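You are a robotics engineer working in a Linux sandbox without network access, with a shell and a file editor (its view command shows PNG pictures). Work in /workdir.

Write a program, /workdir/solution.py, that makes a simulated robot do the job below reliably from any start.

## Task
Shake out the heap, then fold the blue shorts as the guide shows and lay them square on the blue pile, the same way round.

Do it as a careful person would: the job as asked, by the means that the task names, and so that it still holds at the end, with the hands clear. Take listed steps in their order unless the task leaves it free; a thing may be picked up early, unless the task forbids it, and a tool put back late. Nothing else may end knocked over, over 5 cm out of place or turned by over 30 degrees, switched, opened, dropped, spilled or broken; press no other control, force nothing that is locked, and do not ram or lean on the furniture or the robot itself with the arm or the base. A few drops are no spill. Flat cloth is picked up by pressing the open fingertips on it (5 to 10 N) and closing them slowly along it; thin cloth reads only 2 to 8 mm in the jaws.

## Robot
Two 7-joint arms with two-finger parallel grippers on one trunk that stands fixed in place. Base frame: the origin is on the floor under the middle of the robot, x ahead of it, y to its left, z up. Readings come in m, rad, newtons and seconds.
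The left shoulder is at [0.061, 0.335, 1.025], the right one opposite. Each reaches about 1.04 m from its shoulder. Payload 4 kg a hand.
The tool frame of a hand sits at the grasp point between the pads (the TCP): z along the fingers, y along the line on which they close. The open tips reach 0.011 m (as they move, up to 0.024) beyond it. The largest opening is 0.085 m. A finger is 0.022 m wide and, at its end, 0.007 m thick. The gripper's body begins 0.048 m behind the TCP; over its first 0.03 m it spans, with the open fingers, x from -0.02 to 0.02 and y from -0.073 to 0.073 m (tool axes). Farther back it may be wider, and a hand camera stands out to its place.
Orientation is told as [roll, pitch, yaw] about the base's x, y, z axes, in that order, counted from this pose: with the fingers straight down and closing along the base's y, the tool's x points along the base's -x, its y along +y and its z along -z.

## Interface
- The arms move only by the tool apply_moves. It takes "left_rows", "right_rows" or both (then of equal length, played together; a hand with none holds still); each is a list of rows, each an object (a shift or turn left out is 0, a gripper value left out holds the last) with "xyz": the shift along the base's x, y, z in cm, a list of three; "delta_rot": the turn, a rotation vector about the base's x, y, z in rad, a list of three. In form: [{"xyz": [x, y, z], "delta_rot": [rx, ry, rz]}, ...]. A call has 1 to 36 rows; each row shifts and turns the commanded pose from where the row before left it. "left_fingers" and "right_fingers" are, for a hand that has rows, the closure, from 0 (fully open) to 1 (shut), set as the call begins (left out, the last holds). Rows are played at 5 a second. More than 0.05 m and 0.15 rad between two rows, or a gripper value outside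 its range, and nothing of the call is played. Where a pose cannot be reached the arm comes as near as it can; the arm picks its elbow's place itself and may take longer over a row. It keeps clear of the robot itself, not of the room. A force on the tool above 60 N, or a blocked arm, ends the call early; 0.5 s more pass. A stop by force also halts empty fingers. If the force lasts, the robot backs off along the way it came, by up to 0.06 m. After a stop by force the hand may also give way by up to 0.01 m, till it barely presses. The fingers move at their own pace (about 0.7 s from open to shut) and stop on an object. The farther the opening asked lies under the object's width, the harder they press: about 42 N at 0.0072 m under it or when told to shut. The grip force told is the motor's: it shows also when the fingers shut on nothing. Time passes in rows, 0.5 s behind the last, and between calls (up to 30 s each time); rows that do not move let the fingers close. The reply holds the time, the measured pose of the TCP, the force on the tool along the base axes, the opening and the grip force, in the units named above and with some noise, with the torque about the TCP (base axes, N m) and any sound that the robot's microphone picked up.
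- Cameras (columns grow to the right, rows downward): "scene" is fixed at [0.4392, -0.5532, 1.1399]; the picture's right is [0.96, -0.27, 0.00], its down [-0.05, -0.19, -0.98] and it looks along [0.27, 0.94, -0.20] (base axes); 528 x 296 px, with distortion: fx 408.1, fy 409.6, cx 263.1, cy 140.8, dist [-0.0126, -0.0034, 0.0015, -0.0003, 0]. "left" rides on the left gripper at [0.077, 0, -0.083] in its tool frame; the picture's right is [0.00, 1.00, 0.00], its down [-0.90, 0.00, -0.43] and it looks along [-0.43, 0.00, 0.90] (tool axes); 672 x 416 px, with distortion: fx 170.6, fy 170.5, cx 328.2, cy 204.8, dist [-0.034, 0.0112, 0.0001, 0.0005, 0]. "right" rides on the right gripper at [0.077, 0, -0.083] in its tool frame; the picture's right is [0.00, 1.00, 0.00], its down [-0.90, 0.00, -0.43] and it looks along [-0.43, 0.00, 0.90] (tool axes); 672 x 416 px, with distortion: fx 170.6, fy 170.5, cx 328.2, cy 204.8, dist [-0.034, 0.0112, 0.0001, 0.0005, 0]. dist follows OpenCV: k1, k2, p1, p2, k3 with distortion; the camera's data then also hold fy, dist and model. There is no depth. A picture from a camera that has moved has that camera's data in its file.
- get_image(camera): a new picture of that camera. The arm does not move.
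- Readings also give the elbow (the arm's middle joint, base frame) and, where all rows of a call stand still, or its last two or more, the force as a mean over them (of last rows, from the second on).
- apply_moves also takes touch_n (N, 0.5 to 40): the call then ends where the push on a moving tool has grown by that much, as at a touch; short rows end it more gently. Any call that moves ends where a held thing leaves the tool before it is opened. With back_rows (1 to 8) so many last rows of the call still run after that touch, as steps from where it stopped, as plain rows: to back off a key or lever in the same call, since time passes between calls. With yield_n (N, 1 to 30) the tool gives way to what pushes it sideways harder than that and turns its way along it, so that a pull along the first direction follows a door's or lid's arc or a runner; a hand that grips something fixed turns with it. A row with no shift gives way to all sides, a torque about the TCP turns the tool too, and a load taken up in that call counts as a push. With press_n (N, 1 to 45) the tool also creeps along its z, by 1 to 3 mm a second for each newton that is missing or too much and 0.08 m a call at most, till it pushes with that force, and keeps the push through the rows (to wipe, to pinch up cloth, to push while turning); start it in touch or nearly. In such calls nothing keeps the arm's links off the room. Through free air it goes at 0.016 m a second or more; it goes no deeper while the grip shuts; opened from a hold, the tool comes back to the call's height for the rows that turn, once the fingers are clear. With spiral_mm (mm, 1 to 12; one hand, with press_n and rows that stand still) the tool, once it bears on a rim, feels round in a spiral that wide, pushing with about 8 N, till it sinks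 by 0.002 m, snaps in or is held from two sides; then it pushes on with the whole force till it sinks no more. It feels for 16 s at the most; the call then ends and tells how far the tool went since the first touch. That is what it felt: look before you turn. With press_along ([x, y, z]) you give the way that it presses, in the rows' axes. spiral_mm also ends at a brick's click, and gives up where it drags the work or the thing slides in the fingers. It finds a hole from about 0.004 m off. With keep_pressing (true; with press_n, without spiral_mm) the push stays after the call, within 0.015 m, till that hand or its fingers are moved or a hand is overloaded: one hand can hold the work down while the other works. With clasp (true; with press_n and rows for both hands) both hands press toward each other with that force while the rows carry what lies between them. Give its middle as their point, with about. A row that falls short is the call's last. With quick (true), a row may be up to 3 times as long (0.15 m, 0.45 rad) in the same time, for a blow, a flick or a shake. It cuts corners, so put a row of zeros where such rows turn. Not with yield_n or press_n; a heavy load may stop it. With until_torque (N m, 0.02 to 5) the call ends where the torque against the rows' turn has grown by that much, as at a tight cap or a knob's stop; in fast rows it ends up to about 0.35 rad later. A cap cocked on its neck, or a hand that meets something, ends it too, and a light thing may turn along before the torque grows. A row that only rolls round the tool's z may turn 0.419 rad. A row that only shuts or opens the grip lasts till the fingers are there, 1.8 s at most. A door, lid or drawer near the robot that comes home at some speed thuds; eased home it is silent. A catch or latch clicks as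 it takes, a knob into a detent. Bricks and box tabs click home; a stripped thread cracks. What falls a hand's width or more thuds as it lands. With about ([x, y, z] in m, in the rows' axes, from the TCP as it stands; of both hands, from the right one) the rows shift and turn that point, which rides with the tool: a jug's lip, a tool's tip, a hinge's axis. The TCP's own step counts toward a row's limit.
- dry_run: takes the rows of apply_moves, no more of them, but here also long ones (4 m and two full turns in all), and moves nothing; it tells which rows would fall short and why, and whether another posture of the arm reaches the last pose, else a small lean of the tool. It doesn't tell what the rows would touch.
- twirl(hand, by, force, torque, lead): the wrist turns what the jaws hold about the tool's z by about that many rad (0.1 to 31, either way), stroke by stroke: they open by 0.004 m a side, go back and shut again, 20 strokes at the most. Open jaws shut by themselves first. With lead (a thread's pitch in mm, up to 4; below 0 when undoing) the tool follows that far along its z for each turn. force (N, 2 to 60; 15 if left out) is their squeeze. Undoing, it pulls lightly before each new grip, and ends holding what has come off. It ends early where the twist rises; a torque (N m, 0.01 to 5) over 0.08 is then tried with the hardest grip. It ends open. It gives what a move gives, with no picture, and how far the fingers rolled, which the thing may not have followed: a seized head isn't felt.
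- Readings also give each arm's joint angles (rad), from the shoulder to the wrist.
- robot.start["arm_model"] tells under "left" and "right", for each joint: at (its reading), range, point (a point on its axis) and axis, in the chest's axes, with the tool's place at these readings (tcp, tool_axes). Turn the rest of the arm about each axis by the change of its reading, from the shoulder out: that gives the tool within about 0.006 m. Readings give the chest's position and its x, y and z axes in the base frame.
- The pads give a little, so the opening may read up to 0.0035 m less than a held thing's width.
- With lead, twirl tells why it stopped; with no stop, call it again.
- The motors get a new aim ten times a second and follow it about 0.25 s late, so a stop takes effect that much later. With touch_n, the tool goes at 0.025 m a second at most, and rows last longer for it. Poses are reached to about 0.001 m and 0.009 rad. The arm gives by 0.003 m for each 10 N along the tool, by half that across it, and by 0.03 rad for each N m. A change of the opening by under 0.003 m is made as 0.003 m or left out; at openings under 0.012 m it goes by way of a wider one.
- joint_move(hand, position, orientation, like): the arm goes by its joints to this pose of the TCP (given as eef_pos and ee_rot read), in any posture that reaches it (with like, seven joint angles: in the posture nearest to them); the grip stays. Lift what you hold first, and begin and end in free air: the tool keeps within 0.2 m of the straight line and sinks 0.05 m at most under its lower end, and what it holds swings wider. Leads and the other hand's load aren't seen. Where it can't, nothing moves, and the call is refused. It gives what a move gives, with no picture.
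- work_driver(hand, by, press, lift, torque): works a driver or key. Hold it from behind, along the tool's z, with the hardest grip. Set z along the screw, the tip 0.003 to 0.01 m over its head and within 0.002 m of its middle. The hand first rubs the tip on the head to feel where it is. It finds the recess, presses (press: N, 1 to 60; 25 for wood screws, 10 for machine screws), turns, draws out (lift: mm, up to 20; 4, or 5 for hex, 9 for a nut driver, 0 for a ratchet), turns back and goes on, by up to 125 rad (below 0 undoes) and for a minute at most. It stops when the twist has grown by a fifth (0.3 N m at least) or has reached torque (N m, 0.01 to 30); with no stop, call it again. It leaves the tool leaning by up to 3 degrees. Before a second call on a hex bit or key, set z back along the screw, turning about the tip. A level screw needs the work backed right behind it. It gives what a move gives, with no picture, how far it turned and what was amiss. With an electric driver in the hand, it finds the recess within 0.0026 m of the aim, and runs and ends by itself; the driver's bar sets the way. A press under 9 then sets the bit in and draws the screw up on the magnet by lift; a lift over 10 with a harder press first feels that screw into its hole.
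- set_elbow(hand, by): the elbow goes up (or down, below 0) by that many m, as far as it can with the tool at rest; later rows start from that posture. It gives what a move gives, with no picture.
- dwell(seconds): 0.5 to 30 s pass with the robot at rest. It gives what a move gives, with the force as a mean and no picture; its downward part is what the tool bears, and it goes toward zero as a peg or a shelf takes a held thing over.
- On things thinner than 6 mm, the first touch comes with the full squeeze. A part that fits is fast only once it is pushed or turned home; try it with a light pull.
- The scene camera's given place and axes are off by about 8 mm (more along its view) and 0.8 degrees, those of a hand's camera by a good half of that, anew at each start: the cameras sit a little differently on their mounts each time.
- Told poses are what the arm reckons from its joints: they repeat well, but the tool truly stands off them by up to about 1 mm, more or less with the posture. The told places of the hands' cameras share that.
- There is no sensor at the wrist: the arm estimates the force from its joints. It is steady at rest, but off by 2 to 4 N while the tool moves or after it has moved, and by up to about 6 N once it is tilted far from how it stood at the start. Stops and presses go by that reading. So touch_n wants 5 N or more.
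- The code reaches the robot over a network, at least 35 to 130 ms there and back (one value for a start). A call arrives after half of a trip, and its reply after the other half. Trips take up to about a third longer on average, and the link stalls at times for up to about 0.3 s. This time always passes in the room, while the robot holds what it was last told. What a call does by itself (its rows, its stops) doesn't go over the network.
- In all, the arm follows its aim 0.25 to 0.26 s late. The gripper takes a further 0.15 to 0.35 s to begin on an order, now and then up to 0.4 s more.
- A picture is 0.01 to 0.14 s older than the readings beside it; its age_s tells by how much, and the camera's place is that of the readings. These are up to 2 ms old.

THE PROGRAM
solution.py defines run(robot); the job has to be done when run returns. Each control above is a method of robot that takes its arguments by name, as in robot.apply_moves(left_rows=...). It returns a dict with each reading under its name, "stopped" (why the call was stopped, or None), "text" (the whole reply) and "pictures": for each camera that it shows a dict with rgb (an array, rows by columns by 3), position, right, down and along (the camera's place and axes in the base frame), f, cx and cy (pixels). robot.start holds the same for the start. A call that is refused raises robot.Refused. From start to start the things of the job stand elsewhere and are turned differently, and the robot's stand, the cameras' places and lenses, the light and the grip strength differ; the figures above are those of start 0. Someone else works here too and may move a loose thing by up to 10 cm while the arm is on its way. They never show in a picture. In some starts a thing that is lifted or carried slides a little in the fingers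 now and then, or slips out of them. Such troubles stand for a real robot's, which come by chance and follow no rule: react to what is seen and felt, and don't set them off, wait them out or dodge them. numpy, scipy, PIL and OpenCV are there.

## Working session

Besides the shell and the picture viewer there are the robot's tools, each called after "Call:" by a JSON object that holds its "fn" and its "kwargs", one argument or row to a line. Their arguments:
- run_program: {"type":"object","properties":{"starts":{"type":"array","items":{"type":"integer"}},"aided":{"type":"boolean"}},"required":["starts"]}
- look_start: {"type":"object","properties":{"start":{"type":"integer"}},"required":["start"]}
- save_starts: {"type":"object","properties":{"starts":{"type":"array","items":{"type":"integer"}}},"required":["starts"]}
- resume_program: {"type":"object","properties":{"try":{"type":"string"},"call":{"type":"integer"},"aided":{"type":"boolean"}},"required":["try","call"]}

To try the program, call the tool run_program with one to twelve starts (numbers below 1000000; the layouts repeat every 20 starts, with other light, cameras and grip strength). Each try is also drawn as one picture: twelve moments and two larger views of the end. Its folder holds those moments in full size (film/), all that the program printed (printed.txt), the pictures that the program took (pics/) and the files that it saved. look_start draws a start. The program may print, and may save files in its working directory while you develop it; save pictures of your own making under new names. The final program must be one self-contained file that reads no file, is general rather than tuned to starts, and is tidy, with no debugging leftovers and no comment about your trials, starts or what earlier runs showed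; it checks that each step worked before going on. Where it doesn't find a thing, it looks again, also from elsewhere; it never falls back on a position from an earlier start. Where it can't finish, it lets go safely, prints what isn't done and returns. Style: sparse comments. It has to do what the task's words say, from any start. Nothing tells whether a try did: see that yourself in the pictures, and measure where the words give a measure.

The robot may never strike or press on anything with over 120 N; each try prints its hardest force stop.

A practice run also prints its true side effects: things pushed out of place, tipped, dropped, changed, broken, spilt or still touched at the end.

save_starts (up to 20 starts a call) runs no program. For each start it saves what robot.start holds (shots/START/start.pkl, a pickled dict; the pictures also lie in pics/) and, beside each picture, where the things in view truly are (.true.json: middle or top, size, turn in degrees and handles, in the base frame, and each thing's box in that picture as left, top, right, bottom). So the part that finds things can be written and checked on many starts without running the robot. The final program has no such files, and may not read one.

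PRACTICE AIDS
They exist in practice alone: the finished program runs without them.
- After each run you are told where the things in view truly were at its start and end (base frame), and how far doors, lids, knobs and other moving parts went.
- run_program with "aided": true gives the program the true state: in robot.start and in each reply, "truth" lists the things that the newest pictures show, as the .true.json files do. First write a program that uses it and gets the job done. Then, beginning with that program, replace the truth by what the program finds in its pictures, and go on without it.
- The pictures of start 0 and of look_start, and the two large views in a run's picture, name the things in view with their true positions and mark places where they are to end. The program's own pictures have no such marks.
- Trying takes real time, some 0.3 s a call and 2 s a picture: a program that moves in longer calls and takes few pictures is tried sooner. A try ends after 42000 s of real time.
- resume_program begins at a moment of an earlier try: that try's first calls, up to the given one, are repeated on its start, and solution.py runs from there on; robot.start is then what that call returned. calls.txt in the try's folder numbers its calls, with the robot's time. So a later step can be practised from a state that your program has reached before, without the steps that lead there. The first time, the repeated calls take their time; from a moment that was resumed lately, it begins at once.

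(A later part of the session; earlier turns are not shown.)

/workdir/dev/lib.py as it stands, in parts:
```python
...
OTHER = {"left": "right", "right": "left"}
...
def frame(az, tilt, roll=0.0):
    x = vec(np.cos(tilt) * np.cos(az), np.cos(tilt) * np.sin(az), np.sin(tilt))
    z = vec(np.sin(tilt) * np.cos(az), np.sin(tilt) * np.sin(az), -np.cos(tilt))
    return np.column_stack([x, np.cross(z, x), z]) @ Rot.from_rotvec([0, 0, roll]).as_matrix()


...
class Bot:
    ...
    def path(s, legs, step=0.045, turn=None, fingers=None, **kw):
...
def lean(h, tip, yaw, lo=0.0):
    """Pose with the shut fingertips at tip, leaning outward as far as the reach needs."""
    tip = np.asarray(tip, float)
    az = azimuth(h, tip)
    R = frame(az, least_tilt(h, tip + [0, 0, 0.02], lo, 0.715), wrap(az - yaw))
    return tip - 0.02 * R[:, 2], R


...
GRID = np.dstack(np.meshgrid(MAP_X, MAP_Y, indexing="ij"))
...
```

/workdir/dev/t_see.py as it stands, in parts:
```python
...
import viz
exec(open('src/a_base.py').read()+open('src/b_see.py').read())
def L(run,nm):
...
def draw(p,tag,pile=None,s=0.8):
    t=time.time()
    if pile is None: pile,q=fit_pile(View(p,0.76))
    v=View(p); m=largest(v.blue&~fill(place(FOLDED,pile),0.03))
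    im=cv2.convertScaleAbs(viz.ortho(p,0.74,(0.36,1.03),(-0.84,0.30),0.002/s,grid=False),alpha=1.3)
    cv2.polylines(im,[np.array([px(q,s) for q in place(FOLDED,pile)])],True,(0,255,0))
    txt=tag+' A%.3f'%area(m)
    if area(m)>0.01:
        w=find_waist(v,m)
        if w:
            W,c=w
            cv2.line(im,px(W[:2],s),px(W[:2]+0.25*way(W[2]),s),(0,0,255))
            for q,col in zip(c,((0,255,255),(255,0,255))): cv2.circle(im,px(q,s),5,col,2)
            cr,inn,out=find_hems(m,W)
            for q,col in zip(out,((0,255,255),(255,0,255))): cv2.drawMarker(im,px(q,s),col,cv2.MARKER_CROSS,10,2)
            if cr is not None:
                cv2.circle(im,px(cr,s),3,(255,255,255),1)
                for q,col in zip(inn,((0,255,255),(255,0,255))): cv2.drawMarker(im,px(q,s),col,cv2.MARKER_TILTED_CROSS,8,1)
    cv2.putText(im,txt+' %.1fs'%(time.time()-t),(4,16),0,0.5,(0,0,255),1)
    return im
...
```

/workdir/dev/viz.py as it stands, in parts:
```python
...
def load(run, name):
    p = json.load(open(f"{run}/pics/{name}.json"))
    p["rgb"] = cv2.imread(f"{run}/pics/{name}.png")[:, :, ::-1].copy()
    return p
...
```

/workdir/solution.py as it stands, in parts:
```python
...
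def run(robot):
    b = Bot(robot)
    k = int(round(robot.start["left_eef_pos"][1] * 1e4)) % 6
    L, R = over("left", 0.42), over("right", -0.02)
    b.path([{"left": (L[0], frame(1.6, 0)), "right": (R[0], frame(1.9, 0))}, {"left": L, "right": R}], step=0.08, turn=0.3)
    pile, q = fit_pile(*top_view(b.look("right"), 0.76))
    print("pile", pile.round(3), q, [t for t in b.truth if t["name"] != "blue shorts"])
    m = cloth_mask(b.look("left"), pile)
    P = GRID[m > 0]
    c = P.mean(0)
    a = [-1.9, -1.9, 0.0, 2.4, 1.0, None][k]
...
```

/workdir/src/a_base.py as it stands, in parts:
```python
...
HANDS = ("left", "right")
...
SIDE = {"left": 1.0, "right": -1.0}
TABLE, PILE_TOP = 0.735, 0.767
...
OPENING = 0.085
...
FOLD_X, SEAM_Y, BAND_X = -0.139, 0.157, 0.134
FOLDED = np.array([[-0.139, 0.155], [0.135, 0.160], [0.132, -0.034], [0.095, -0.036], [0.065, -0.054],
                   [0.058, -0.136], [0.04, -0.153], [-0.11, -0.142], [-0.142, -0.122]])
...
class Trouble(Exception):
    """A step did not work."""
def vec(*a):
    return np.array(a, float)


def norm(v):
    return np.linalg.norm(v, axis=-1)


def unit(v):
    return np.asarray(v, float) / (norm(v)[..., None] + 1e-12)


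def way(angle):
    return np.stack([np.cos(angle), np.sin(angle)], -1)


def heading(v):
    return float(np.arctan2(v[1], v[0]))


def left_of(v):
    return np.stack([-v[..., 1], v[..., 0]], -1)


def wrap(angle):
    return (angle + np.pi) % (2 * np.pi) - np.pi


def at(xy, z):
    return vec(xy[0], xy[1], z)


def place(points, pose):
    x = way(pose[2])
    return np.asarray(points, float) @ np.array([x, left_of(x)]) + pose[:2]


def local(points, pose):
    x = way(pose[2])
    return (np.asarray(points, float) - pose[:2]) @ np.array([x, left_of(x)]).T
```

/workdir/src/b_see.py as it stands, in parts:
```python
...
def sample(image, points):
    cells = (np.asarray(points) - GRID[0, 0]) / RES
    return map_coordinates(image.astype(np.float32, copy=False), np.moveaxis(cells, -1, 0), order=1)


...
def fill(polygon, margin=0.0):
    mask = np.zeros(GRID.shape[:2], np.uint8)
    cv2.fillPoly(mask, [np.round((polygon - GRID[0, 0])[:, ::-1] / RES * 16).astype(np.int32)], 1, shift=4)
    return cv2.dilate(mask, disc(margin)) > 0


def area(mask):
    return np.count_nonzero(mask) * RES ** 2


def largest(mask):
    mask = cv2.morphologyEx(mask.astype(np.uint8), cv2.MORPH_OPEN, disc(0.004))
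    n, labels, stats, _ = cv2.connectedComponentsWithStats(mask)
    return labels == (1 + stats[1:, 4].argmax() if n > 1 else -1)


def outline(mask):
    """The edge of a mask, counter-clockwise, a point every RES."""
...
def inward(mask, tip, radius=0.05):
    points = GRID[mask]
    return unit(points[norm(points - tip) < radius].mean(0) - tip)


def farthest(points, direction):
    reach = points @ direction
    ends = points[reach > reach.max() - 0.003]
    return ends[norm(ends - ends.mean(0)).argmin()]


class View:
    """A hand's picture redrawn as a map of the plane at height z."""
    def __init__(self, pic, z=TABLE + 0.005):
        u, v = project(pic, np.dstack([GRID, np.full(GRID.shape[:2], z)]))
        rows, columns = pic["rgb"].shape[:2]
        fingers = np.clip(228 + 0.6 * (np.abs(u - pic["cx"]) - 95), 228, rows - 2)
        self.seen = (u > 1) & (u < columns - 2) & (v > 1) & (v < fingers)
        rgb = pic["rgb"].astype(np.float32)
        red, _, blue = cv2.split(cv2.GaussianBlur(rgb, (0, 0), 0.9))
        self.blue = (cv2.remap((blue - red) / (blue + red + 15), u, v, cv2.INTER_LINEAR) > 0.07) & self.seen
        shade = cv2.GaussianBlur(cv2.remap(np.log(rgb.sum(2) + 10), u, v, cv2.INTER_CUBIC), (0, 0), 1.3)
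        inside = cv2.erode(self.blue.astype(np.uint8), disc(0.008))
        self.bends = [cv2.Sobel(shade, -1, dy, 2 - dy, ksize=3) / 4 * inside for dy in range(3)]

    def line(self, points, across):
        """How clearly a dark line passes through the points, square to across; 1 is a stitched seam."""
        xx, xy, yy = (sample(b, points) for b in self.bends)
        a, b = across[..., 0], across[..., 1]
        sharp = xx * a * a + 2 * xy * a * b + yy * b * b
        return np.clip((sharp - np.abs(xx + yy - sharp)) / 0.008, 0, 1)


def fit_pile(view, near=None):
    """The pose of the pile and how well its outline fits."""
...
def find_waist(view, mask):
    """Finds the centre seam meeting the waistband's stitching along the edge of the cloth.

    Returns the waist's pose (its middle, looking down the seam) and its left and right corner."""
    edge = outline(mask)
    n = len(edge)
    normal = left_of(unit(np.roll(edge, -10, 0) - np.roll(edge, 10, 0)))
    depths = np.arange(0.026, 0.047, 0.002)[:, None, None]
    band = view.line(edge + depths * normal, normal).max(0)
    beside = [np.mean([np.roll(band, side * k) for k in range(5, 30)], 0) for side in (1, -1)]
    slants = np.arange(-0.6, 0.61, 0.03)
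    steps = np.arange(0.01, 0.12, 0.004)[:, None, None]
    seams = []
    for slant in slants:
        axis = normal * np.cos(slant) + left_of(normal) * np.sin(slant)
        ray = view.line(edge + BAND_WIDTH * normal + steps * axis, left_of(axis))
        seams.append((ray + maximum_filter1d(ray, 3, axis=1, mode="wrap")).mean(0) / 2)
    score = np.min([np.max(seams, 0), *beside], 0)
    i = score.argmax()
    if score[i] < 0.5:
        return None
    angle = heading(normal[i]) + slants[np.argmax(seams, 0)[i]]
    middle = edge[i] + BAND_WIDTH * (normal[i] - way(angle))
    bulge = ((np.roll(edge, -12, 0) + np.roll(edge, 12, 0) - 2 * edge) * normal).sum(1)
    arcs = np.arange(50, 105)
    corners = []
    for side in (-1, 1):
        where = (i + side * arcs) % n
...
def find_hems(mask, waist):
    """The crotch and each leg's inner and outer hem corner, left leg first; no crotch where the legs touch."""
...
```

View /workdir/v/b.png

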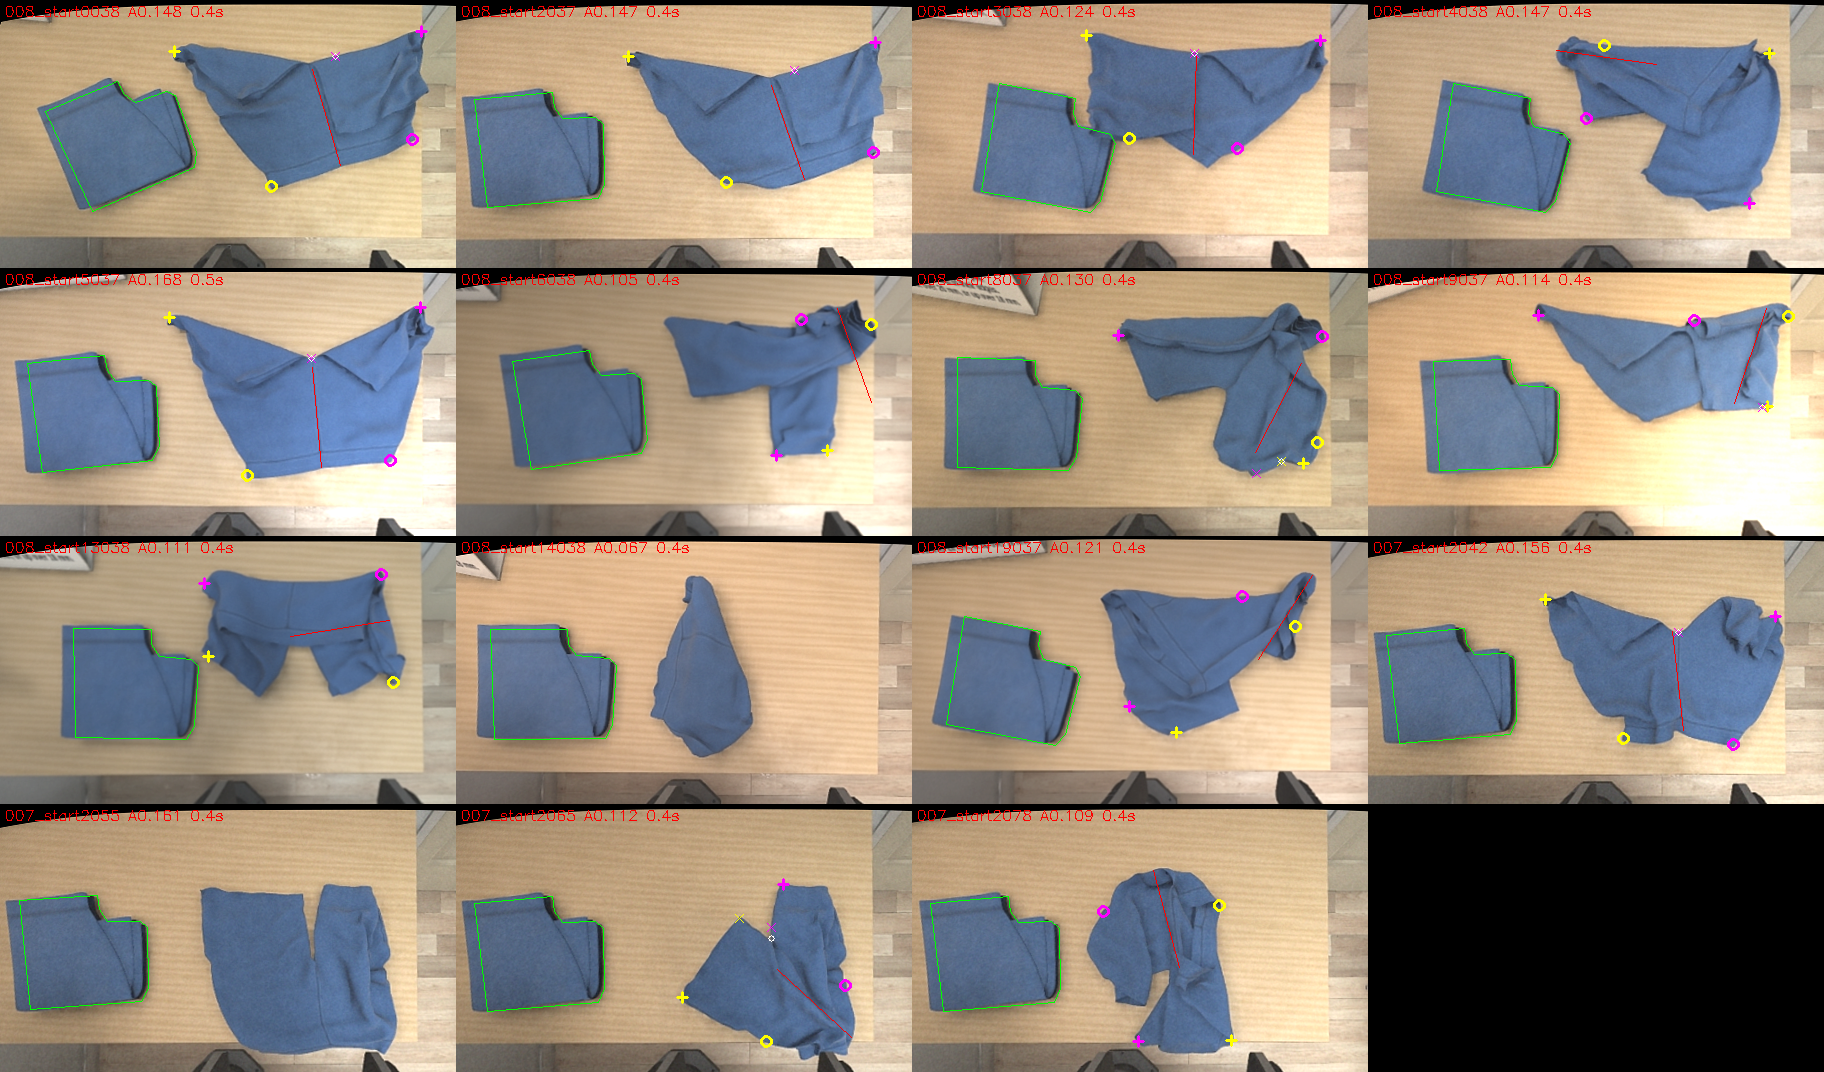

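```bash
cd /workdir; python3 - <<'E'
s=open('src/b_see.py').read()
s=s.replace('''    beside = [np.mean([np.roll(band, side * k) for k in range(5, 30)], 0) for side in (1, -1)]
    slants = np.arange(-0.6, 0.61, 0.03)
    steps = np.arange(0.01, 0.12, 0.004)[:, None, None]''','''    beside = [np.mean([np.roll(band, side * k) for k in range(5, 50)], 0) for side in (1, -1)]
    straight = norm(np.roll(edge, 50, 0) - np.roll(edge, -50, 0)) > 0.16
    slants = np.arange(-0.45, 0.46, 0.03)
    steps = np.arange(0.01, 0.15, 0.004)[:, None, None]''')
s=s.replace('''    score = np.min([np.max(seams, 0), *beside], 0)
    i = score.argmax()
''','''    score = np.min([np.max(seams, 0), *beside], 0) * straight
    i = score.argmax()
    print("SCORE", score[i].round(2), np.max(seams, 0)[i].round(2), np.round([b[i] for b in beside], 2))
''')
s=s.replace('''        self.seen = (u > 1)''','''        self.eye, self.z = pic["position"], z
        self.seen = (u > 1)''')
s=s.replace('''    def line(self''','''    def behind(self, pile, margin=0.018):
        """The part of the map that the pile covers."""
        foot = place(FOLDED, pile)
        top = self.eye[:2] + (foot - self.eye[:2]) * (self.eye[2] - self.z) / (self.eye[2] - PILE_TOP)
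        return fill(foot, margin) | fill(top, margin)

    def line(self''')
open('src/b_see.py','w').write(s)
s=open('dev/t_see.py').read()
s=s.replace("~fill(place(FOLDED,pile),0.03)","~v.behind(pile)").replace("        w=find_waist","        print(tag,end=' '); w=find_waist")
open('dev/t_see.py','w').write(s)
E
python3 dev/t_see.py
```

```text
008_start0038 SCORE 1.0 1.0 [1. 1.]
008_start2037 SCORE 1.0 1.0 [1. 1.]
008_start3038 SCORE 0.56 0.57 [0.56 0.78]
008_start4038 SCORE 0.41 0.44 [0.41 0.47]
008_start5037 SCORE 1.0 1.0 [1. 1.]
008_start6038 SCORE 0.41 0.41 [0.5  0.41]
008_start8037 SCORE 0.49 0.6 [0.68 0.49]
008_start9037 SCORE 0.81 0.81 [0.91 1.  ]
008_start13038 SCORE 0.66 0.7 [0.78 0.66]
008_start14038 SCORE 0.37 0.51 [0.76 0.37]
008_start19037 SCORE 0.49 0.69 [0.55 0.49]
007_start2042 SCORE 0.78 0.78 [0.87 1.  ]
007_start2055 SCORE 0.55 0.56 [0.55 0.56]
007_start2065 SCORE 0.56 0.62 [0.56 0.62]
007_start2078 SCORE 0.52 0.52 [0.52 0.66]
```

```bash
cd /workdir; sed -i '/print("SCORE"/d; s/if score\[i\] < 0.5:/if score[i] < 0.72:/' src/b_see.py
cat >> src/b_see.py <<'E'

def plan_fold(mask, held):
    """Chooses the line across the halved shorts that gives the pile's shape.

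    held is the pose of the centre fold: its waist end, looking toward the hems.
    Returns the line's pose (as a pile's), its two ends and the worst misfit."""
    edge = outline(mask)[::2]
    directions = way(np.arange(8) * np.pi / 4).T
    wanted = (FOLDED @ directions).max(0)
    best = None
    for length in np.arange(0.20, 0.32, 0.004):
        for skew in np.arange(-0.3, 0.31, 0.02):
            line = vec(*(held[:2] + length * way(held[2])), held[2] + np.pi + skew)
            x, y = local(edge, line).T
            if x.max() < 0.1 or x.min() > -0.1:
                continue
            folded = np.column_stack([FOLD_X + np.abs(x) - 0.003, y])
            over = (folded @ directions).max(0) - wanted
            shift = (over[6] - over[2]) / 2
            over += shift * directions[1]
            cost = np.square(over).sum() + (x.max() + FOLD_X - 0.003 - BAND_X) ** 2
            if best is None or cost < best[0]:
                ends = y[np.abs(x) < 0.006]
                best = cost, line, shift, (ends.max(), ends.min()), np.abs(over).max()
    if best is None:
        raise Trouble("the halved shorts are too short")
    _, line, shift, ends, misfit = best
    return vec(*place([-FOLD_X, -shift], line), line[2]), place([[0, y] for y in ends], line), misfit

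E
cat > src/c_arm.py <<'E'

# ---------------------------------------------------------------- moving

DOWN = np.diag([-1.0, 1.0, -1.0])
UPPER_ARM, FOREARM, HAND, FINGERTIP = 0.421, 0.314, 0.31, 0.02


def shoulder(hand):
    return vec(0.06, 0.335 * SIDE[hand], 1.025)


def azimuth(hand, point):
    return heading(point[:2] - shoulder(hand)[:2])


def tool(yaw, lean=(0, 0)):
    """Fingers down, the camera's side toward yaw, then tipped toward lean by its length."""
    c, s = way(yaw)
    upright = np.array([[c, s, 0], [s, -c, 0], [0, 0, -1]])
    return Rotation.from_rotvec([lean[1], -lean[0], 0]).as_matrix() @ upright


def overreach(hand, tip, axes):
    wrist = tip - (HAND + FINGERTIP) * axes[:, 2] - shoulder(hand)
    length, flat = norm(wrist), norm(wrist[:2])
    cosine = (length ** 2 + FOREARM ** 2 - UPPER_ARM ** 2) / (2 * length * FOREARM)
    pitch = np.arctan2(wrist[2], flat) - np.arccos(np.clip(cosine, -1, 1))
    forearm = at(wrist[:2] / flat * np.cos(pitch), np.sin(pitch))
    return max(0, length - 0.705) + 0.1 * max(0, np.arccos(np.clip(forearm @ axes[:, 2], -1, 1)) - 1.8)


def carry(hand, tip, yaw=None, lean=(0, 0)):
    """The pose with the fingertips at tip, tipped outward as far as the reach needs."""
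    outward = azimuth(hand, tip)
    options = [tool(outward if yaw is None else yaw, lean + extra * way(outward)) for extra in np.arange(0, 2, 0.04)]
    axes = min(options, key=lambda a: overreach(hand, tip, a))
    return tip - FINGERTIP * axes[:, 2], axes


def touch(hand, spot, closing):
    """The pose with both fingertips level on spot, closing as nearly along closing as the reach allows.

    Returns the pose, its yaw and its cost."""
    outward, best = azimuth(hand, spot), None
    for yaw in outward + np.arange(-1.6, 1.61, 0.05):
        askew = abs(wrap(2 * (yaw + np.pi / 2 - heading(closing)))) / 2
        for tilt in np.arange(0, 1.05, 0.04):
            axes = tool(yaw, tilt * way(yaw))
            short = overreach(hand, spot, axes)
            cost = askew + tilt ** 2 + 100 * short + 0.05 * abs(yaw - outward)
            if best is None or cost < best[2]:
                best = (spot - FINGERTIP * axes[:, 2] + at(0.01 * tilt * way(yaw), 0.011 * np.sin(tilt)), axes), yaw, cost
            if not short:
                break
    return best


def station(y):
    return vec(0.56, y, 1.12), tool(0, (0.2, 0))


def raised(poses, dz):
    return {hand: (p + vec(0, 0, dz), axes) for hand, (p, axes) in poses.items()}


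def shaken(poses, times, depth=0.11):
    return [dict(leg, step=0.14) for _ in range(times) for leg in (raised(poses, -depth), poses)]


class Arms:
    def __init__(self, robot):
        self.robot, self.now = robot, robot.start
        self.holding = set()

    def pose(self, hand):
        axes = Rotation.from_euler("xyz", self.now[hand + "_ee_rot"]).as_matrix() @ DOWN
        return np.array(self.now[hand + "_eef_pos"], float), axes

    def tip(self, hand):
        p, axes = self.pose(hand)
        return p + FINGERTIP * axes[:, 2]

    def has_cloth(self, hand):
        return 0.0008 < self.now[hand + "_gripper_width"] < 0.035

    def look(self, hand, z=TABLE + 0.005):
        return View(self.robot.get_image(camera=hand)["pictures"][hand], z)

    def send(self, **args):
        try:
            self.now = self.robot.apply_moves(**args)
        except self.robot.Refused as refusal:
            raise Trouble(str(refusal))
        lost = {hand for hand in self.holding if not self.has_cloth(hand)}
        self.holding -= lost
        if self.now["stopped"] or lost:
            raise Trouble(self.now["stopped"] or "the cloth left the fingers")

    def follow(self, legs, step=0.09, gaps=None):
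        """Plays legs of {hand: pose}; a leg may name its own longest step or least number of rows."""
        gaps = {**{hand: 0.0 for hand in self.holding}, **(gaps or {})}
        hands = [hand for hand in HANDS if hand in gaps or any(hand in leg for leg in legs)]
        here, rows = {hand: self.pose(hand) for hand in hands}, []
        for leg in legs:
            moves, n = {}, leg.get("rows", 1)
            for hand in hands:
                (p0, axes0), (p1, axes1) = here[hand], leg.get(hand, here[hand])
                shift, turn = p1 - p0, Rotation.from_matrix(axes1 @ axes0.T).as_rotvec()
                moves[hand], here[hand] = (shift, turn), (p1, axes1)
                n = max(n, int(np.ceil(max(norm(shift) / leg.get("step", step), norm(turn) / 0.3) - 0.02)))
            rows += n * [{hand: {"xyz": (100 * shift / n).tolist(), "delta_rot": (turn / n).tolist()}
                          for hand, (shift, turn) in moves.items()}]
        fingers = {hand + "_fingers": 1 - gap / OPENING for hand, gap in gaps.items()}
        for i in range(0, len(rows), 36):
            self.send(quick=True, **fingers, **{hand + "_rows": [row[hand] for row in rows[i:i + 36]] for hand in hands})
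        return max(norm(self.pose(hand)[0] - here[hand][0]) for hand in hands)

    def grip(self, gaps, rows=1, **args):
        for hand, gap in gaps.items():
            args.update({hand + "_rows": [{}] * rows, hand + "_fingers": 1 - gap / OPENING})
        self.send(**args)

    def pinch(self, poses, gaps, via=(), press=7):
        """Presses the open fingertips on the cloth and closes them along it."""
        legs = [*via, raised(poses, 0.07), dict(raised(poses, 0.02), step=0.05), dict(raised(poses, 0.002), step=0.018)]
        if self.follow(legs, gaps=gaps) > 0.02:
            raise Trouble("a hand did not get to the cloth")
        push = {"press_n": press, "press_along": [0, 0, -1]}
        self.grip(gaps, rows=2, **push)
        self.grip(dict.fromkeys(poses, 0.0), **push)
        self.holding |= {hand for hand in poses if self.has_cloth(hand)}
        if not self.holding >= set(poses):
            raise Trouble("a pinch caught no cloth")

    def let_go(self, hands, gap=0.04):
        """Opens the fingers; returns the legs that draw them clear."""
        self.holding -= set(hands)
        self.grip(dict.fromkeys(hands, gap))
        back = {hand: (p - 0.025 * axes[:, 2], axes) for hand in hands for p, axes in [self.pose(hand)]}
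        return [dict(raised(back, 0.005), step=0.02), raised(back, 0.09)]

    def untangle(self, hand, pose):
        """Brings an empty hand to pose in the arm's plain posture."""
        swing = SIDE[hand] * azimuth(hand, pose[0])
        try:
            self.now = self.robot.joint_move(
                hand=hand, position=pose[0].tolist(), like=[-swing, 0.35, 0, 1.2, 0, 1.4, swing],
                orientation=Rotation.from_matrix(pose[1] @ DOWN).as_euler("xyz").tolist())
        except self.robot.Refused:
            twist = SIDE[hand] * self.now[hand + "_joint angles"][6]
            self.follow([{hand: (pose[0], tool(-twist / 2))}, {hand: pose}])

E
python3 - <<'E'
import numpy as np
exec(open('/workdir/src/a_base.py').read()+open('/workdir/src/b_see.py').read()+open('/workdir/src/c_arm.py').read())
import sys; sys.path.insert(0,'/workdir/dev')
import lib, time
print(np.abs(tool(0.3,0.4*way(0.3))-lib.frame(0.3,0.4)).max())
t=time.time(); print(touch('left',vec(.5,-.4,.738),vec(0,1))[1:],time.time()-t)
t=time.time(); print(carry('left',vec(.58,.4,1.5)),time.time()-t)
E
```

```text
5.551115123125783e-17
(np.float64(-0.4813778271909763), np.float64(0.8688778271909764)) 0.054877519607543945
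(array([0.56330054, 0.39791257, 1.51080605]), array([[ 5.36130025e-01,  1.24034735e-01,  8.34973042e-01],
       [ 6.70162531e-02, -9.92277877e-01,  1.04371630e-01],
       [ 8.41470985e-01, -6.69775336e-18, -5.40302306e-01]])) 0.0020148754119873047
```

```bash
cd /workdir; sed -i 's/return vec(0.56, y, 1.12), tool(0, (0.2, 0))/return vec(0.54, y, 1.16), tool(0, (0.2, 0))/' src/c_arm.py
cat > src/d_job.py <<'E'

# ---------------------------------------------------------------- the job

V = {"lay": "A", "mid": "a", "gap2": 0.045, "press2": 8}


class Job:
    def __init__(self, robot):
        self.arms = Arms(robot)
        self.pile = None
        self.view = self.mask = None
        self.last_tip = None

    def note(self, *a):
        pass

    def find_pile(self, hand):
        for near in (self.pile, None):
            pose, fit = fit_pile(self.arms.look(hand, PILE_TOP - 0.007), near)
            self.note("pile", pose, fit)
            if fit > 0.8:
                self.pile = pose
                return True
        return False

    def begin(self):
        self.arms.untangle("left", station(0.45))
        self.arms.untangle("right", station(0.0))
        for y in (0.0, -0.25, 0.12):
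            self.arms.follow([{"right": station(y)}])
            if self.find_pile("right"):
                return
        raise Trouble("the pile is not to be seen")

    def look(self, hand):
        self.view = self.arms.look(hand)
        self.mask = largest(self.view.blue & ~self.view.behind(self.pile) & (GRID[..., 0] < 1.0))
        return area(self.mask) > 0.012

    def survey(self, legs=()):
        """Takes both hands up, and looks at the pile and at the table to the right of it."""
        if legs:
            self.arms.follow(legs)
        self.arms.follow([{"left": station(self.pile[1] + 0.03), "right": station(-0.42)}], gaps=dict.fromkeys(HANDS, OPENING))
        self.find_pile("left")
        found = self.look("right")
        self.note("survey", area(self.mask))
        return found

    def spot(self, xy):
        on_pile = sample(fill(place(FOLDED, self.pile), 0.03), [xy])[0] > 0.5
        return at(xy, (PILE_TOP if on_pile else TABLE) + 0.004)

    def lifted(self):
        return {h: carry(h, self.arms.tip(h) + vec(0, 0, 0.12)) for h in HANDS if self.arms.tip(h)[2] < 0.88}

    def pinch_tip(self, hand, tip, inset, gap, rise=0.0, via=()):
        direction = inward(self.mask, tip)
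        pose, _, _ = touch(hand, self.spot(tip + inset * direction) + vec(0, 0, rise), left_of(direction))
        self.arms.pinch({hand: pose}, {hand: gap}, via)

    def pick_up(self):
        """Finds the shorts wherever they lie and takes them by an outer tip."""
        up = self.lifted()
        self.arms.follow([up] * bool(up) + [{h: station(0.42 * SIDE[h]) for h in HANDS}], gaps=dict.fromkeys(HANDS, OPENING))
        for hand in HANDS:
            if self.look(hand) and SIDE[hand] * (GRID[self.mask].mean(0)[1] - self.pile[1]) > 0:
                points = GRID[self.mask]
                points = points[points[:, 0] > NEAR_EDGE]
                toward = shoulder(OTHER[hand])[:2] - points.mean(0)
                tip = farthest(points, unit(toward))
                self.note("heap", hand, tip)
                self.pinch_tip(hand, tip, 0.03, 0.07, rise=0.008)
                return
        pose, _, _ = touch("right", self.spot(place([0.08, 0.03], self.pile)) + vec(0, 0, 0.02), way(self.pile[2]))
        self.arms.pinch({"right": pose}, {"right": 0.06})

    def trail(self, hand):
        """Shakes the shorts from one hand, draws them along the table and takes their far end in the other."""
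        arms, free, side = self.arms, OTHER[hand], SIDE[hand]
        if free in arms.holding:
            arms.holding.remove(free)
            arms.grip({free: 0.06})
        here, y = arms.tip(hand)[:2], self.pile[1]
        over, start = vec(0.56, y + 0.33 * side), vec(0.52, y + 0.11 * side, 1.42)
        end = vec(0.78, 0.72, 0.93) if side > 0 else vec(0.88, -0.68, 0.93)
        hang = {hand: carry(hand, at(over, 1.5))}
        rising = [{hand: carry(hand, at(here + k * (over - here), z))} for k, z in ((0.1, 1.25), (0.5, 1.47))]
        rising[0][free] = carry(free, vec(0.62, -0.62 * side, 1.12))
        arms.follow([self.lifted(), *rising, hang, *shaken(hang, 2), {hand: carry(hand, start)}, {"rows": 2},
                     *({hand: carry(hand, start + k * (end - start)), "step": 0.07} for k in (0.5, 1))], gaps={free: OPENING})
        eye = vec(0.46, y + 0.2 * side, 1.04), tool(0.6 * side, 0.5 * way(0.6 * side))
        for rise in (0.0, 0.08, 0.16):
            arms.follow([{hand: carry(hand, end + vec(0, 0, rise)), free: eye}])
            if self.look(free):
                tip = farthest(GRID[self.mask], unit(start - end)[:2])
                if not sample(self.view.behind(self.pile, 0.03), [tip])[0]:
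                    break
        else:
            raise Trouble("the trailing end is not to be seen")
        self.note("trailed", tip, rise)
        self.pinch_tip(free, tip, 0.018, 0.06)

    def shake_out(self):
        """Works its way to the two outer hem corners, shakes the shorts between them and lays them down."""
        arms, turns = self.arms, ["right", "left", "right"]
        if not arms.holding and self.last_tip is not None:
            tip, self.last_tip = self.last_tip, None
            points = GRID[self.mask]
            self.pinch_tip("right", farthest(points[norm(points - tip) < 0.2], way(0.9)), 0.02, 0.06)
            turns = ["right"]
        if not arms.holding:
            self.pick_up()
        if "right" not in arms.holding:
            turns = ["left", "right"]
        for hand in turns:
            self.trail(hand)
        held = arms.tip("right")
        span = min(0.57, norm(held - arms.tip("left")) + 0.25 * (held[2] - TABLE) - 0.01)
        middle = np.clip(self.pile[1] - 0.40, -0.42, -0.36)
        self.note("span", span)

        def pair(x, z, step=0.05):
            return {**{h: carry(h, vec(x, middle + SIDE[h] * span / 2, z), lean=(0.5, 0)) for h in HANDS}, "step": step}

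        hang = {h: pair(0.6, 1.3)[h] for h in HANDS}
        arms.follow([{**self.lifted(), "right": carry("right", held + vec(-0.14, 0.06, 0.12))}, hang, *shaken(hang, 3),
                     pair(0.5, 1.17, 0.09), pair(0.56, 1.08), pair(0.70, 0.93), pair(0.85, 0.775)])
        tip = arms.tip("left")[:2]
        if self.survey(arms.let_go(HANDS)):
            self.last_tip = tip

    def spread(self, waist, corners):
        """Takes the waistband by its ends and lays the shorts out with the legs pointing away."""
        arms, self.last_tip = self.arms, None
        spots = sorted((c + 0.03 * inward(self.mask, c) for c in corners), key=lambda p: p[0] * 0.5 - p[1])
        grips = {h: touch(h, self.spot(p), way(waist[2])) for h, p in zip(HANDS, spots)}
        self.note("waist", waist, corners, [g[1:] for g in grips.values()])
        if max(cost for _, _, cost in grips.values()) > 2.5:
            raise Trouble("the waistband is out of reach")
        arms.pinch({h: g[0] for h, g in grips.items()}, dict.fromkeys(HANDS, 0.045))
        span = np.clip(norm(spots[0] - spots[1]) + 0.01, 0.27, 0.31)
        middle = np.clip(self.pile[1] - 0.43, -0.43, -0.36)

        def pair(x, z, dy=0.0, **leg):
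            return {**{h: carry(h, vec(x, middle + dy + SIDE[h] * span / 2, z), -np.pi / 2, (0.5, 0)) for h in HANDS}, **leg}

        first = raised({h: arms.pose(h) for h in HANDS}, 0.06)
        if V["lay"] == "C" or abs(waist[2]) > 0.6:
            hang = pair(0.6, 1.36)
            legs = [first, pair(0.6, 1.1), hang, *shaken(hang, 2), pair(0.6, 1.3, rows=3), pair(0.86, 1.25, 0.05, rows=3),
                    pair(0.86, 1.14, 0.05, rows=1, step=0.14)]
        else:
            top = pair(0.86, {"A": 1.06, "B": 1.14}[V["lay"]], 0.05)
            legs = [first, pair(0.7, 0.96), top, *shaken(top, 1, 0.06), {"rows": 1}]
        arms.follow(legs + [pair(0.67, 0.94, 0.02, step=0.05), pair(0.49, TABLE + 0.02, step=0.05)])
        self.survey(arms.let_go(HANDS))

    def tug(self, corner, goal):
        """Moves one corner of the lying shorts to goal."""
        arms, direction = self.arms, inward(self.mask, corner)
        spot = self.spot(corner + 0.025 * direction)
        pose, yaw, _ = touch("right", spot, left_of(unit(goal - corner)))
        arms.pinch({"right": pose}, {"right": 0.04})
        end = self.spot(spot[:2] + goal - corner) + vec(0, 0, 0.012)
        arms.follow([{"right": carry("right", p, yaw)} for p in (0.6 * spot + 0.4 * end + vec(0, 0, 0.05), end + vec(0, 0, 0.03), end)], step=0.04)
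        self.survey(arms.let_go(["right"], 0.03))

    def flatten(self):
        """Draws the pleats out of the legs; returns the waist's pose and the inner hem corners."""
        for tugs in range(5):
            found = find_waist(self.view, self.mask)
            if found is None or abs(found[0][2]) > 0.6:
                raise Trouble("the shorts do not lie open")
            waist = found[0]
            crotch, inner, outer = find_hems(self.mask, waist)
            self.note("hems", waist, found[1], None if crotch is None else local([crotch, *inner], waist), local(outer, waist))
            wide = 0.30 if crotch is None else 0.28
            goals = place([[0.425, wide], [0.425, -wide]], waist)
            lack = wide - local(outer, waist)[:, 1] * [1, -1]
            k = lack.argmax()
            if tugs < 4 and lack[k] > 0.04:
                self.tug(outer[k], goals[k])
            elif crotch is None:
                break
            elif norm(inner[0] - inner[1]) > 0.058:
                k = np.abs(local(inner, waist)[:, 1]).argmax()
                self.tug(inner[k], inner[1 - k] + 0.025 * unit(inner[k] - inner[1 - k]))
            else:
                return waist, inner
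        raise Trouble("the legs do not lie flat")

    def fold_legs(self, waist, inner):
        """Lifts the shorts by their centre line, so that leg hangs on leg, and lays them down beside the pile."""
        arms = self.arms
        axis = unit(inner.mean(0) - waist[:2])
        inset = 0.02 if V["mid"] == "a" else 0.014
        spots = {"left": waist[:2] + inset * axis, "right": inner.mean(0) - 0.02 * axis}
        gaps = {"left": 0.045, "right": min(OPENING, norm(inner[0] - inner[1]) + 0.04)}
        closing = {"left": left_of(axis) if V["mid"] == "a" else axis, "right": left_of(axis)}
        grips = {h: touch(h, self.spot(spots[h]), closing[h]) for h in HANDS}
        self.note("fold1", spots, gaps, [g[1:] for g in grips.values()])
        arms.pinch({h: g[0] for h, g in grips.items()}, gaps, press=V["press2"])
        span = norm(spots["left"] - spots["right"]) + 0.01 - 0.02 * abs(left_of(way(grips["left"][1])) @ axis)
        begin, finish = heading(-axis) % (2 * np.pi), 0.7
        end = vec(0.77, -0.22)
        end[1] += np.clip((((place(FOLDED, self.pile) - end) @ left_of(way(finish))).min() - 0.035) / np.cos(finish), -0.05, 0.12)
        travel = np.clip(0.99 - norm(end - shoulder("left")[:2]), 0.1, 0.19)

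        def line(tip, angle, hem_z, lean=0.0, **leg):
            hem = at(tip[:2] - np.sqrt(span ** 2 - (hem_z - tip[2]) ** 2) * way(angle), hem_z)
            done = np.clip((begin - angle) / (begin - finish), 0, 1)
            yaws = {h: grips[h][1] + done * (finish - np.pi - grips[h][1]) for h in HANDS}
            return {**{h: carry(h, p, yaws[h], lean * way(finish - np.pi / 2)) for h, p in zip(HANDS, (tip, hem))}, **leg}

        def landing(k):
            tip = end + k * travel * way(-0.95)
            hem = end - span * way(finish) + k * 0.32 * way(-0.8)
            return line(at(tip, TABLE + 0.022 + 0.17 * k), heading(tip - hem), TABLE + 0.022 + 0.29 * k, 0.5, step=0.05)

        hang = line(vec(0.62, -0.18, 1.12), 2.0, 1.12)
        arms.follow([line(at(spots["left"] + vec(0, 0.02), 0.86), begin, 0.88, step=0.05), line(vec(0.52, -0.24, 1.1), 2.7, 1.1),
                     hang, *shaken(hang, 2, 0.06)])
        self.note("hang1")
        arms.follow([line(vec(0.74, -0.2, 1.03), 1.5, 1.09, 0.3), landing(1), {"rows": 1}, landing(0.5), landing(0)])
        held = vec(*(arms.tip("left")[:2] + 0.02 * way(finish)), finish + np.pi)
        if not self.survey(arms.let_go(HANDS, 0.035)):
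            raise Trouble("the halved shorts are not to be seen")
        return held

    def fold_onto_pile(self, held):
        """Lifts the halved shorts by the line of the second fold and lays them on the pile, waistband on top."""
        arms = self.arms
        folded, ends, misfit = plan_fold(self.mask, held)
        self.note("fold2", held, folded, ends, misfit)
        if misfit > 0.07:
            raise Trouble("leg does not lie on leg")
        across = unit(ends[0] - ends[1])
        spots = {"left": ends[0] - 0.024 * across, "right": ends[1] + 0.026 * across}
        arms.pinch({h: touch(h, self.spot(p), way(folded[2]))[0] for h, p in spots.items()}, dict.fromkeys(HANDS, V["gap2"]), press=V["press2"])
        aside = {h: local(p, folded)[1] + 0.003 * SIDE[h] for h, p in spots.items()}

        def pair(pose, x, z, lean, **leg):
            return {**{h: carry(h, at(place([x, aside[h]], pose), z), pose[2] - np.pi / 2, lean * way(pose[2])) for h in HANDS}, **leg}

        hang = pair(folded, FOLD_X, 1.12, 0.0)
        arms.follow([pair(folded, FOLD_X, 0.85, 0.0, step=0.04), hang, *shaken(hang, 1, 0.05), pair(self.pile, 0.1, 1.1, 0.3)], step=0.07)
        self.note("hang2")
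        x0, x1, z0, z1 = BAND_X + 0.04, FOLD_X + V["gap2"] / 2, PILE_TOP + 0.255, PILE_TOP + 0.02
        arms.follow([pair(self.pile, x0, z0 + 0.03, 0.3), {"rows": 2},
                     *(pair(self.pile, x0 + k * (x1 - x0), z0 + k * (z1 - z0), 0.3 + 0.45 * k) for k in (0, 0.5, 1))], step=0.035)
        self.note("laid2")
        arms.follow(arms.let_go(HANDS, 0.03))

    def check(self):
        self.arms.follow([{"left": station(0.45), "right": station(self.pile[1])}], gaps=dict.fromkeys(HANDS, OPENING))
        self.arms.look("right", PILE_TOP + 0.008)
        self.note("placed")

    def attempt(self):
        found = None
        if not self.arms.holding and self.last_tip is None and self.mask is not None and self.shaken:
            found = find_waist(self.view, self.mask)
        if found is None:
            self.shake_out()
            self.shaken = True
            found = find_waist(self.view, self.mask)
            if found is None:
                raise Trouble("the waistband does not show")
        self.spread(*found)
        self.fold_onto_pile(self.fold_legs(*self.flatten()))
        self.check()

E
cat > src/e_run.py <<'E'

def run(robot):
    job = Job(robot)
    job.begin()
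    for _ in range(8):
        try:
            job.attempt()
            return
        except Trouble as trouble:
            print("Again:", trouble)
E
```

```text
(no output)
```

```bash
cd /workdir; python3 - <<'E'
s=open('src/d_job.py').read()
a=s.index("    def attempt(self):")
s=s[:a]+'''    def attempt(self):
        found = None
        if self.spreads_left and not self.arms.holding and self.survey([self.lifted()]):
            found = find_waist(self.view, self.mask)
        if found is None:
            self.shake_out()
            self.spreads_left = 2
            found = area(self.mask) > 0.05 and find_waist(self.view, self.mask)
            if not found:
                raise Trouble("the waistband does not show")
        self.spreads_left -= 1
        self.spread(*found)
        self.fold_onto_pile(self.fold_legs(*self.flatten()))
        self.check()

'''
s=s.replace("        self.last_tip = None\n\n    def note","        self.last_tip, self.spreads_left = None, 0\n\n    def note")
s=s.replace("""        if legs:
            self.arms.follow(legs)
""","""        self.arms.follow(legs)
""")
s=s.replace("""        up = self.lifted()
        self.arms.follow([up] * bool(up) + [{h""","""        self.arms.follow([self.lifted(), {h""")
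open('src/d_job.py','w').write(s)
s=open('src/c_arm.py').read()
s=s.replace('''        gaps = {**{hand: 0.0 for''','''        legs = [leg for leg in legs if leg]
        if not legs:
            return 0.0
        gaps = {**{hand: 0.0 for''')
open('src/c_arm.py','w').write(s)
import pickle
tab={i:pickle.load(open(f'shots/{i}/start.pkl','rb'))['left_eef_pos'] for i in range(20)}
open('src/y_dbg.py','w').write('''

# ================================================================ practice wrapper
import time, traceback
STARTS = %r
T0 = time.time()


class Stop(Exception):
    pass


def short(a):
    if isinstance(a, dict):
        return {k: short(v) for k, v in a.items()}
    if isinstance(a, np.ndarray):
        return np.round(a, 3).tolist()
    if isinstance(a, (list, tuple)):
        return [short(x) for x in a]
    return round(float(a), 3) if isinstance(a, (float, np.floating)) else a


class Spy:
    def __init__(s, robot, cap):
        s.robot, s.start, s.Refused, s.n, s.cap, s.r, s.truth = robot, robot.start, robot.Refused, 0, cap, robot.start, None
        s.lines, s.brief = [], []

    def say(s, *a, brief=False):
        line = "#%%d t=%%.0f " %% (s.n, s.r["clock"]) + " ".join(str(short(x)) for x in a)
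        s.lines.append(line)
        if brief:
            s.brief.append(line[:150])
        open("log.txt", "w").write("\\n".join(s.lines) + "\\n")

    def __getattr__(s, name):
        def call(**kw):
            if s.r["clock"] > s.cap and name != "get_image":
                raise Stop()
            s.n += 1
            r = getattr(s.robot, name)(**kw)
            s.truth = r.get("truth") or s.truth
            if name != "get_image":
                s.r = r
                extra = [l[:260] for l in r["text"].split("\\n") if not l.startswith(("left_", "right_", "chest", "clock", "left joints", "right joints", "stops so far"))]
                s.say("  .", name[:5], [(r[h + "_eef_pos"], round(r[h + "_gripper_width"] * 1e3, 1), np.array(r[h + "_force"]).round(), np.array(r[h + "_joint angles"]).round(1)) for h in HANDS], extra or "")
            return r
        return call


def note(self, tag, *a):
    spy = self.arms.robot
    if tag in ("hang1", "hang2", "laid2", "placed"):
        spy.get_image(camera="scene")
    t = [t for t in spy.truth or [] if t["name"] == "blue shorts"]
    spy.say(tag, *a)
    if tag == "pile":
        spy.say("    true", [(t["centre"], t["yaw"]) for t in spy.truth or [] if t["name"].startswith("folded")])
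    elif t:
        spy.say("    true", t[0]["own_corners"], t[0]["neck"], t[0]["lies_open"], t[0]["top_z"])
    if tag in ("survey", "fold1", "fold2", "placed"):
        spy.brief.append("%%s@%%.0f" %% (tag, spy.r["clock"]) + ("(%%.2f)" %% t[0]["lies_open"] if t and tag == "survey" else ""))


Job.note = note
''' % tab)
open('src/z_dry.py','w').write('''

def run(robot):
    global find_waist, find_hems, plan_fold
    spy = Spy(robot, 400)
    job = Job(spy)
    arms = job.arms
    real_grip, real_pinch = Arms.grip, Arms.pinch
    Arms.has_cloth = lambda self, hand: True
    def grip(self, gaps, rows=1, **args):
        args.pop("press_n", None); args.pop("press_along", None)
        real_grip(self, gaps, rows, **args)
    def pinch(self, poses, gaps, via=(), press=7):
        poses = {h: (p + vec(0, 0, 0.10 if p[1] > 0.2 else 0.004), a) for h, (p, a) in poses.items()}
        real_pinch(self, poses, gaps, via, press)
    Arms.grip, Arms.pinch = grip, pinch
    fake = {}
    real_look = Job.look
    def look(self, hand):
        real_look(self, hand)
        if fake.get("todo"):
            self.mask = fill(np.array(fake["todo"].pop(0)))
        return True
    Job.look = look
    def step(name, f, *a):
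        spy.say("=====", name)
        try:
            return f(*a)
        except Trouble as e:
            spy.say("TROUBLE", name, e, brief=True)
    try:
        job.begin()
        y = job.pile[1]
        step("pick", job.pick_up)
        fake["todo"] = [[[0.57, y + 0.28], [0.8, y + 0.5], [0.7, y + 0.6]], [[0.6, y - 0.28], [0.85, y - 0.5], [0.75, y - 0.6]],
                        [[0.55, -0.31], [0.9, -0.13], [0.92, -0.73], [0.58, -0.64]]]
        step("shake", job.shake_out)
        c = np.clip(y - 0.43, -0.43, -0.36)
        flat = place([[0, .16], [.25, .27], [.42, .28], [.43, .02], [.26, 0], [.43, -.02], [.42, -.2], [.25, -.2], [0, -.16]], vec(0.47, c, 0))
        fake["todo"] = [flat, flat]
        V["lay"] = "C" if y > 0 else "B"
        V["mid"] = "a" if y > 0 else "b"
        step("spread", job.spread, vec(0.565, -0.475, 0.08), [vec(0.55, -0.31), vec(0.58, -0.64)])
        step("tug", job.tug, flat[6], flat[6] + [0, -0.08])
        held = step("fold1", job.fold_legs, vec(0.47, c, 0), flat[[3, 5]])
        job.mask = fill(place([[0, 0], [.26, 0], [.44, 0.02], [.43, .29], [.25, .28], [0, .165]], held))
        step("fold2", job.fold_onto_pile, held)
        step("check", job.check)
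        spy.say("short test", brief=True)
        p0 = arms.pose("right")
        spy.apply_moves(right_rows=[{"xyz": [4, 0, 0]}] * 12)
        spy.apply_moves(right_rows=[{"xyz": [-4, 0, 0]}] * 3)
    except Stop:
        pass
    except Exception:
        spy.brief.append(traceback.format_exc())
    print("\\n".join(spy.brief))
''')
E
cat > dev/mock.py <<'E'
import sys,pickle,numpy as np,os
from scipy.spatial.transform import Rotation as Rot
sys.path.insert(0,'dev'); import viz
ns={}; exec(compile(open('solution.py').read(),'solution.py','exec'),ns)
def L(run,nm):
    p=viz.load(run,nm)
    for k in ("position","right","down","along"): p[k]=np.array(p[k])
    return p
class R:
    class Refused(Exception): pass
    def __init__(s,i):
        s.start=pickle.load(open(f'shots/{i}/start.pkl','rb')); s.r=dict(s.start); s.r['text']='clock'; s.i=i; s.k=0
        s.pics={'right':L(f'runs/008_start{i}','002_right'),'left':L(f'runs/008_start{i}','003_left')}
        s.pics['scene']=None
    def apply_moves(s,**k):
        r=dict(s.r); n=0
        for h in ('left','right'):
            rows=k.get(h+'_rows')
            if not rows: continue
            assert len(rows)<=36 and n in (0,len(rows)); n=len(rows)
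            p=np.array(r[h+'_eef_pos']); A=Rot.from_euler('xyz',r[h+'_ee_rot'])
            for w in rows:
                d=np.array(w.get('xyz',[0,0,0]))/100; e=np.array(w.get('delta_rot',[0,0,0]))
                assert np.linalg.norm(d)<=0.15 and np.linalg.norm(e)<=0.45
                p=p+d; A=Rot.from_rotvec(e)*A
            r[h+'_eef_pos']=p.round(4).tolist(); r[h+'_ee_rot']=A.as_euler('xyz').tolist()
            if h+'_fingers' in k:
                assert 0<=k[h+'_fingers']<=1
                r[h+'_gripper_width']=max(0.004,0.085*(1-k[h+'_fingers']))
        r['clock']+=n*0.2+0.6; s.r=r; return r
    def joint_move(s,hand,position,orientation,like):
        s.r=dict(s.r); s.r[hand+'_eef_pos']=position; s.r[hand+'_ee_rot']=orientation; return s.r
    def get_image(s,camera): return {'pictures':s.pics}
r=R(int(sys.argv[1])); os.chdir('v'); ns['run'](r); print(r.r['clock'])
E
cat src/a_base.py src/b_see.py src/c_arm.py src/d_job.py src/y_dbg.py src/z_dry.py > solution.py; python3 dev/mock.py 5; grep -v "  \. " v/log.txt | cut -c1-250
```

```text
survey@45
survey@60
survey@69
fold1@69
survey@85
fold2@85
placed@101
#70 t=101 short test
105.00000000000001
#4 t=1 pile [0.672, 0.056, 0.14] 0.916
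#4 t=1     true []
#4 t=1 ===== pick
#6 t=2 heap left [0.6, 0.284]
#9 t=6 ===== shake
#12 t=16 trailed [0.57, 0.338] 0.0
#20 t=31 trailed [0.6, -0.226] 0.0
#23 t=35 span 0.57
#28 t=45 pile [0.672, 0.068, 0.16] 0.856
#28 t=45     true []
#29 t=45 survey 0.163
#29 t=45 ===== spread
#29 t=45 waist [0.565, -0.475, 0.08] [[0.55, -0.31], [0.58, -0.64]] [[-1.457, 0.332], [-1.484, 0.056]]
#37 t=60 pile [0.672, 0.068, 0.16] 0.856
#37 t=60     true []
#38 t=60 survey 0.181
#38 t=60 ===== tug
#46 t=69 pile [0.672, 0.068, 0.16] 0.856
#46 t=69     true []
#47 t=69 survey 0.181
#47 t=69 ===== fold1
#47 t=69 fold1 {'left': [0.49, -0.374], 'right': [0.88, -0.374]} {'left': 0.045, 'right': 0.08} [[-0.276, 0.673], [0.002, 0.156]]
#52 t=76 hang1
#57 t=85 pile [0.672, 0.068, 0.16] 0.856
#57 t=85     true []
#58 t=85 survey 0.057
#58 t=85 ===== fold2
#58 t=85 fold2 [0.785, -0.087, 3.842] [0.782, -0.291, 6.923] [[0.583, -0.257], [0.752, -0.483]] 0.026
#63 t=93 hang2
#65 t=97 laid2
#67 t=99 ===== check
#70 t=101 placed
#70 t=101 short test
```

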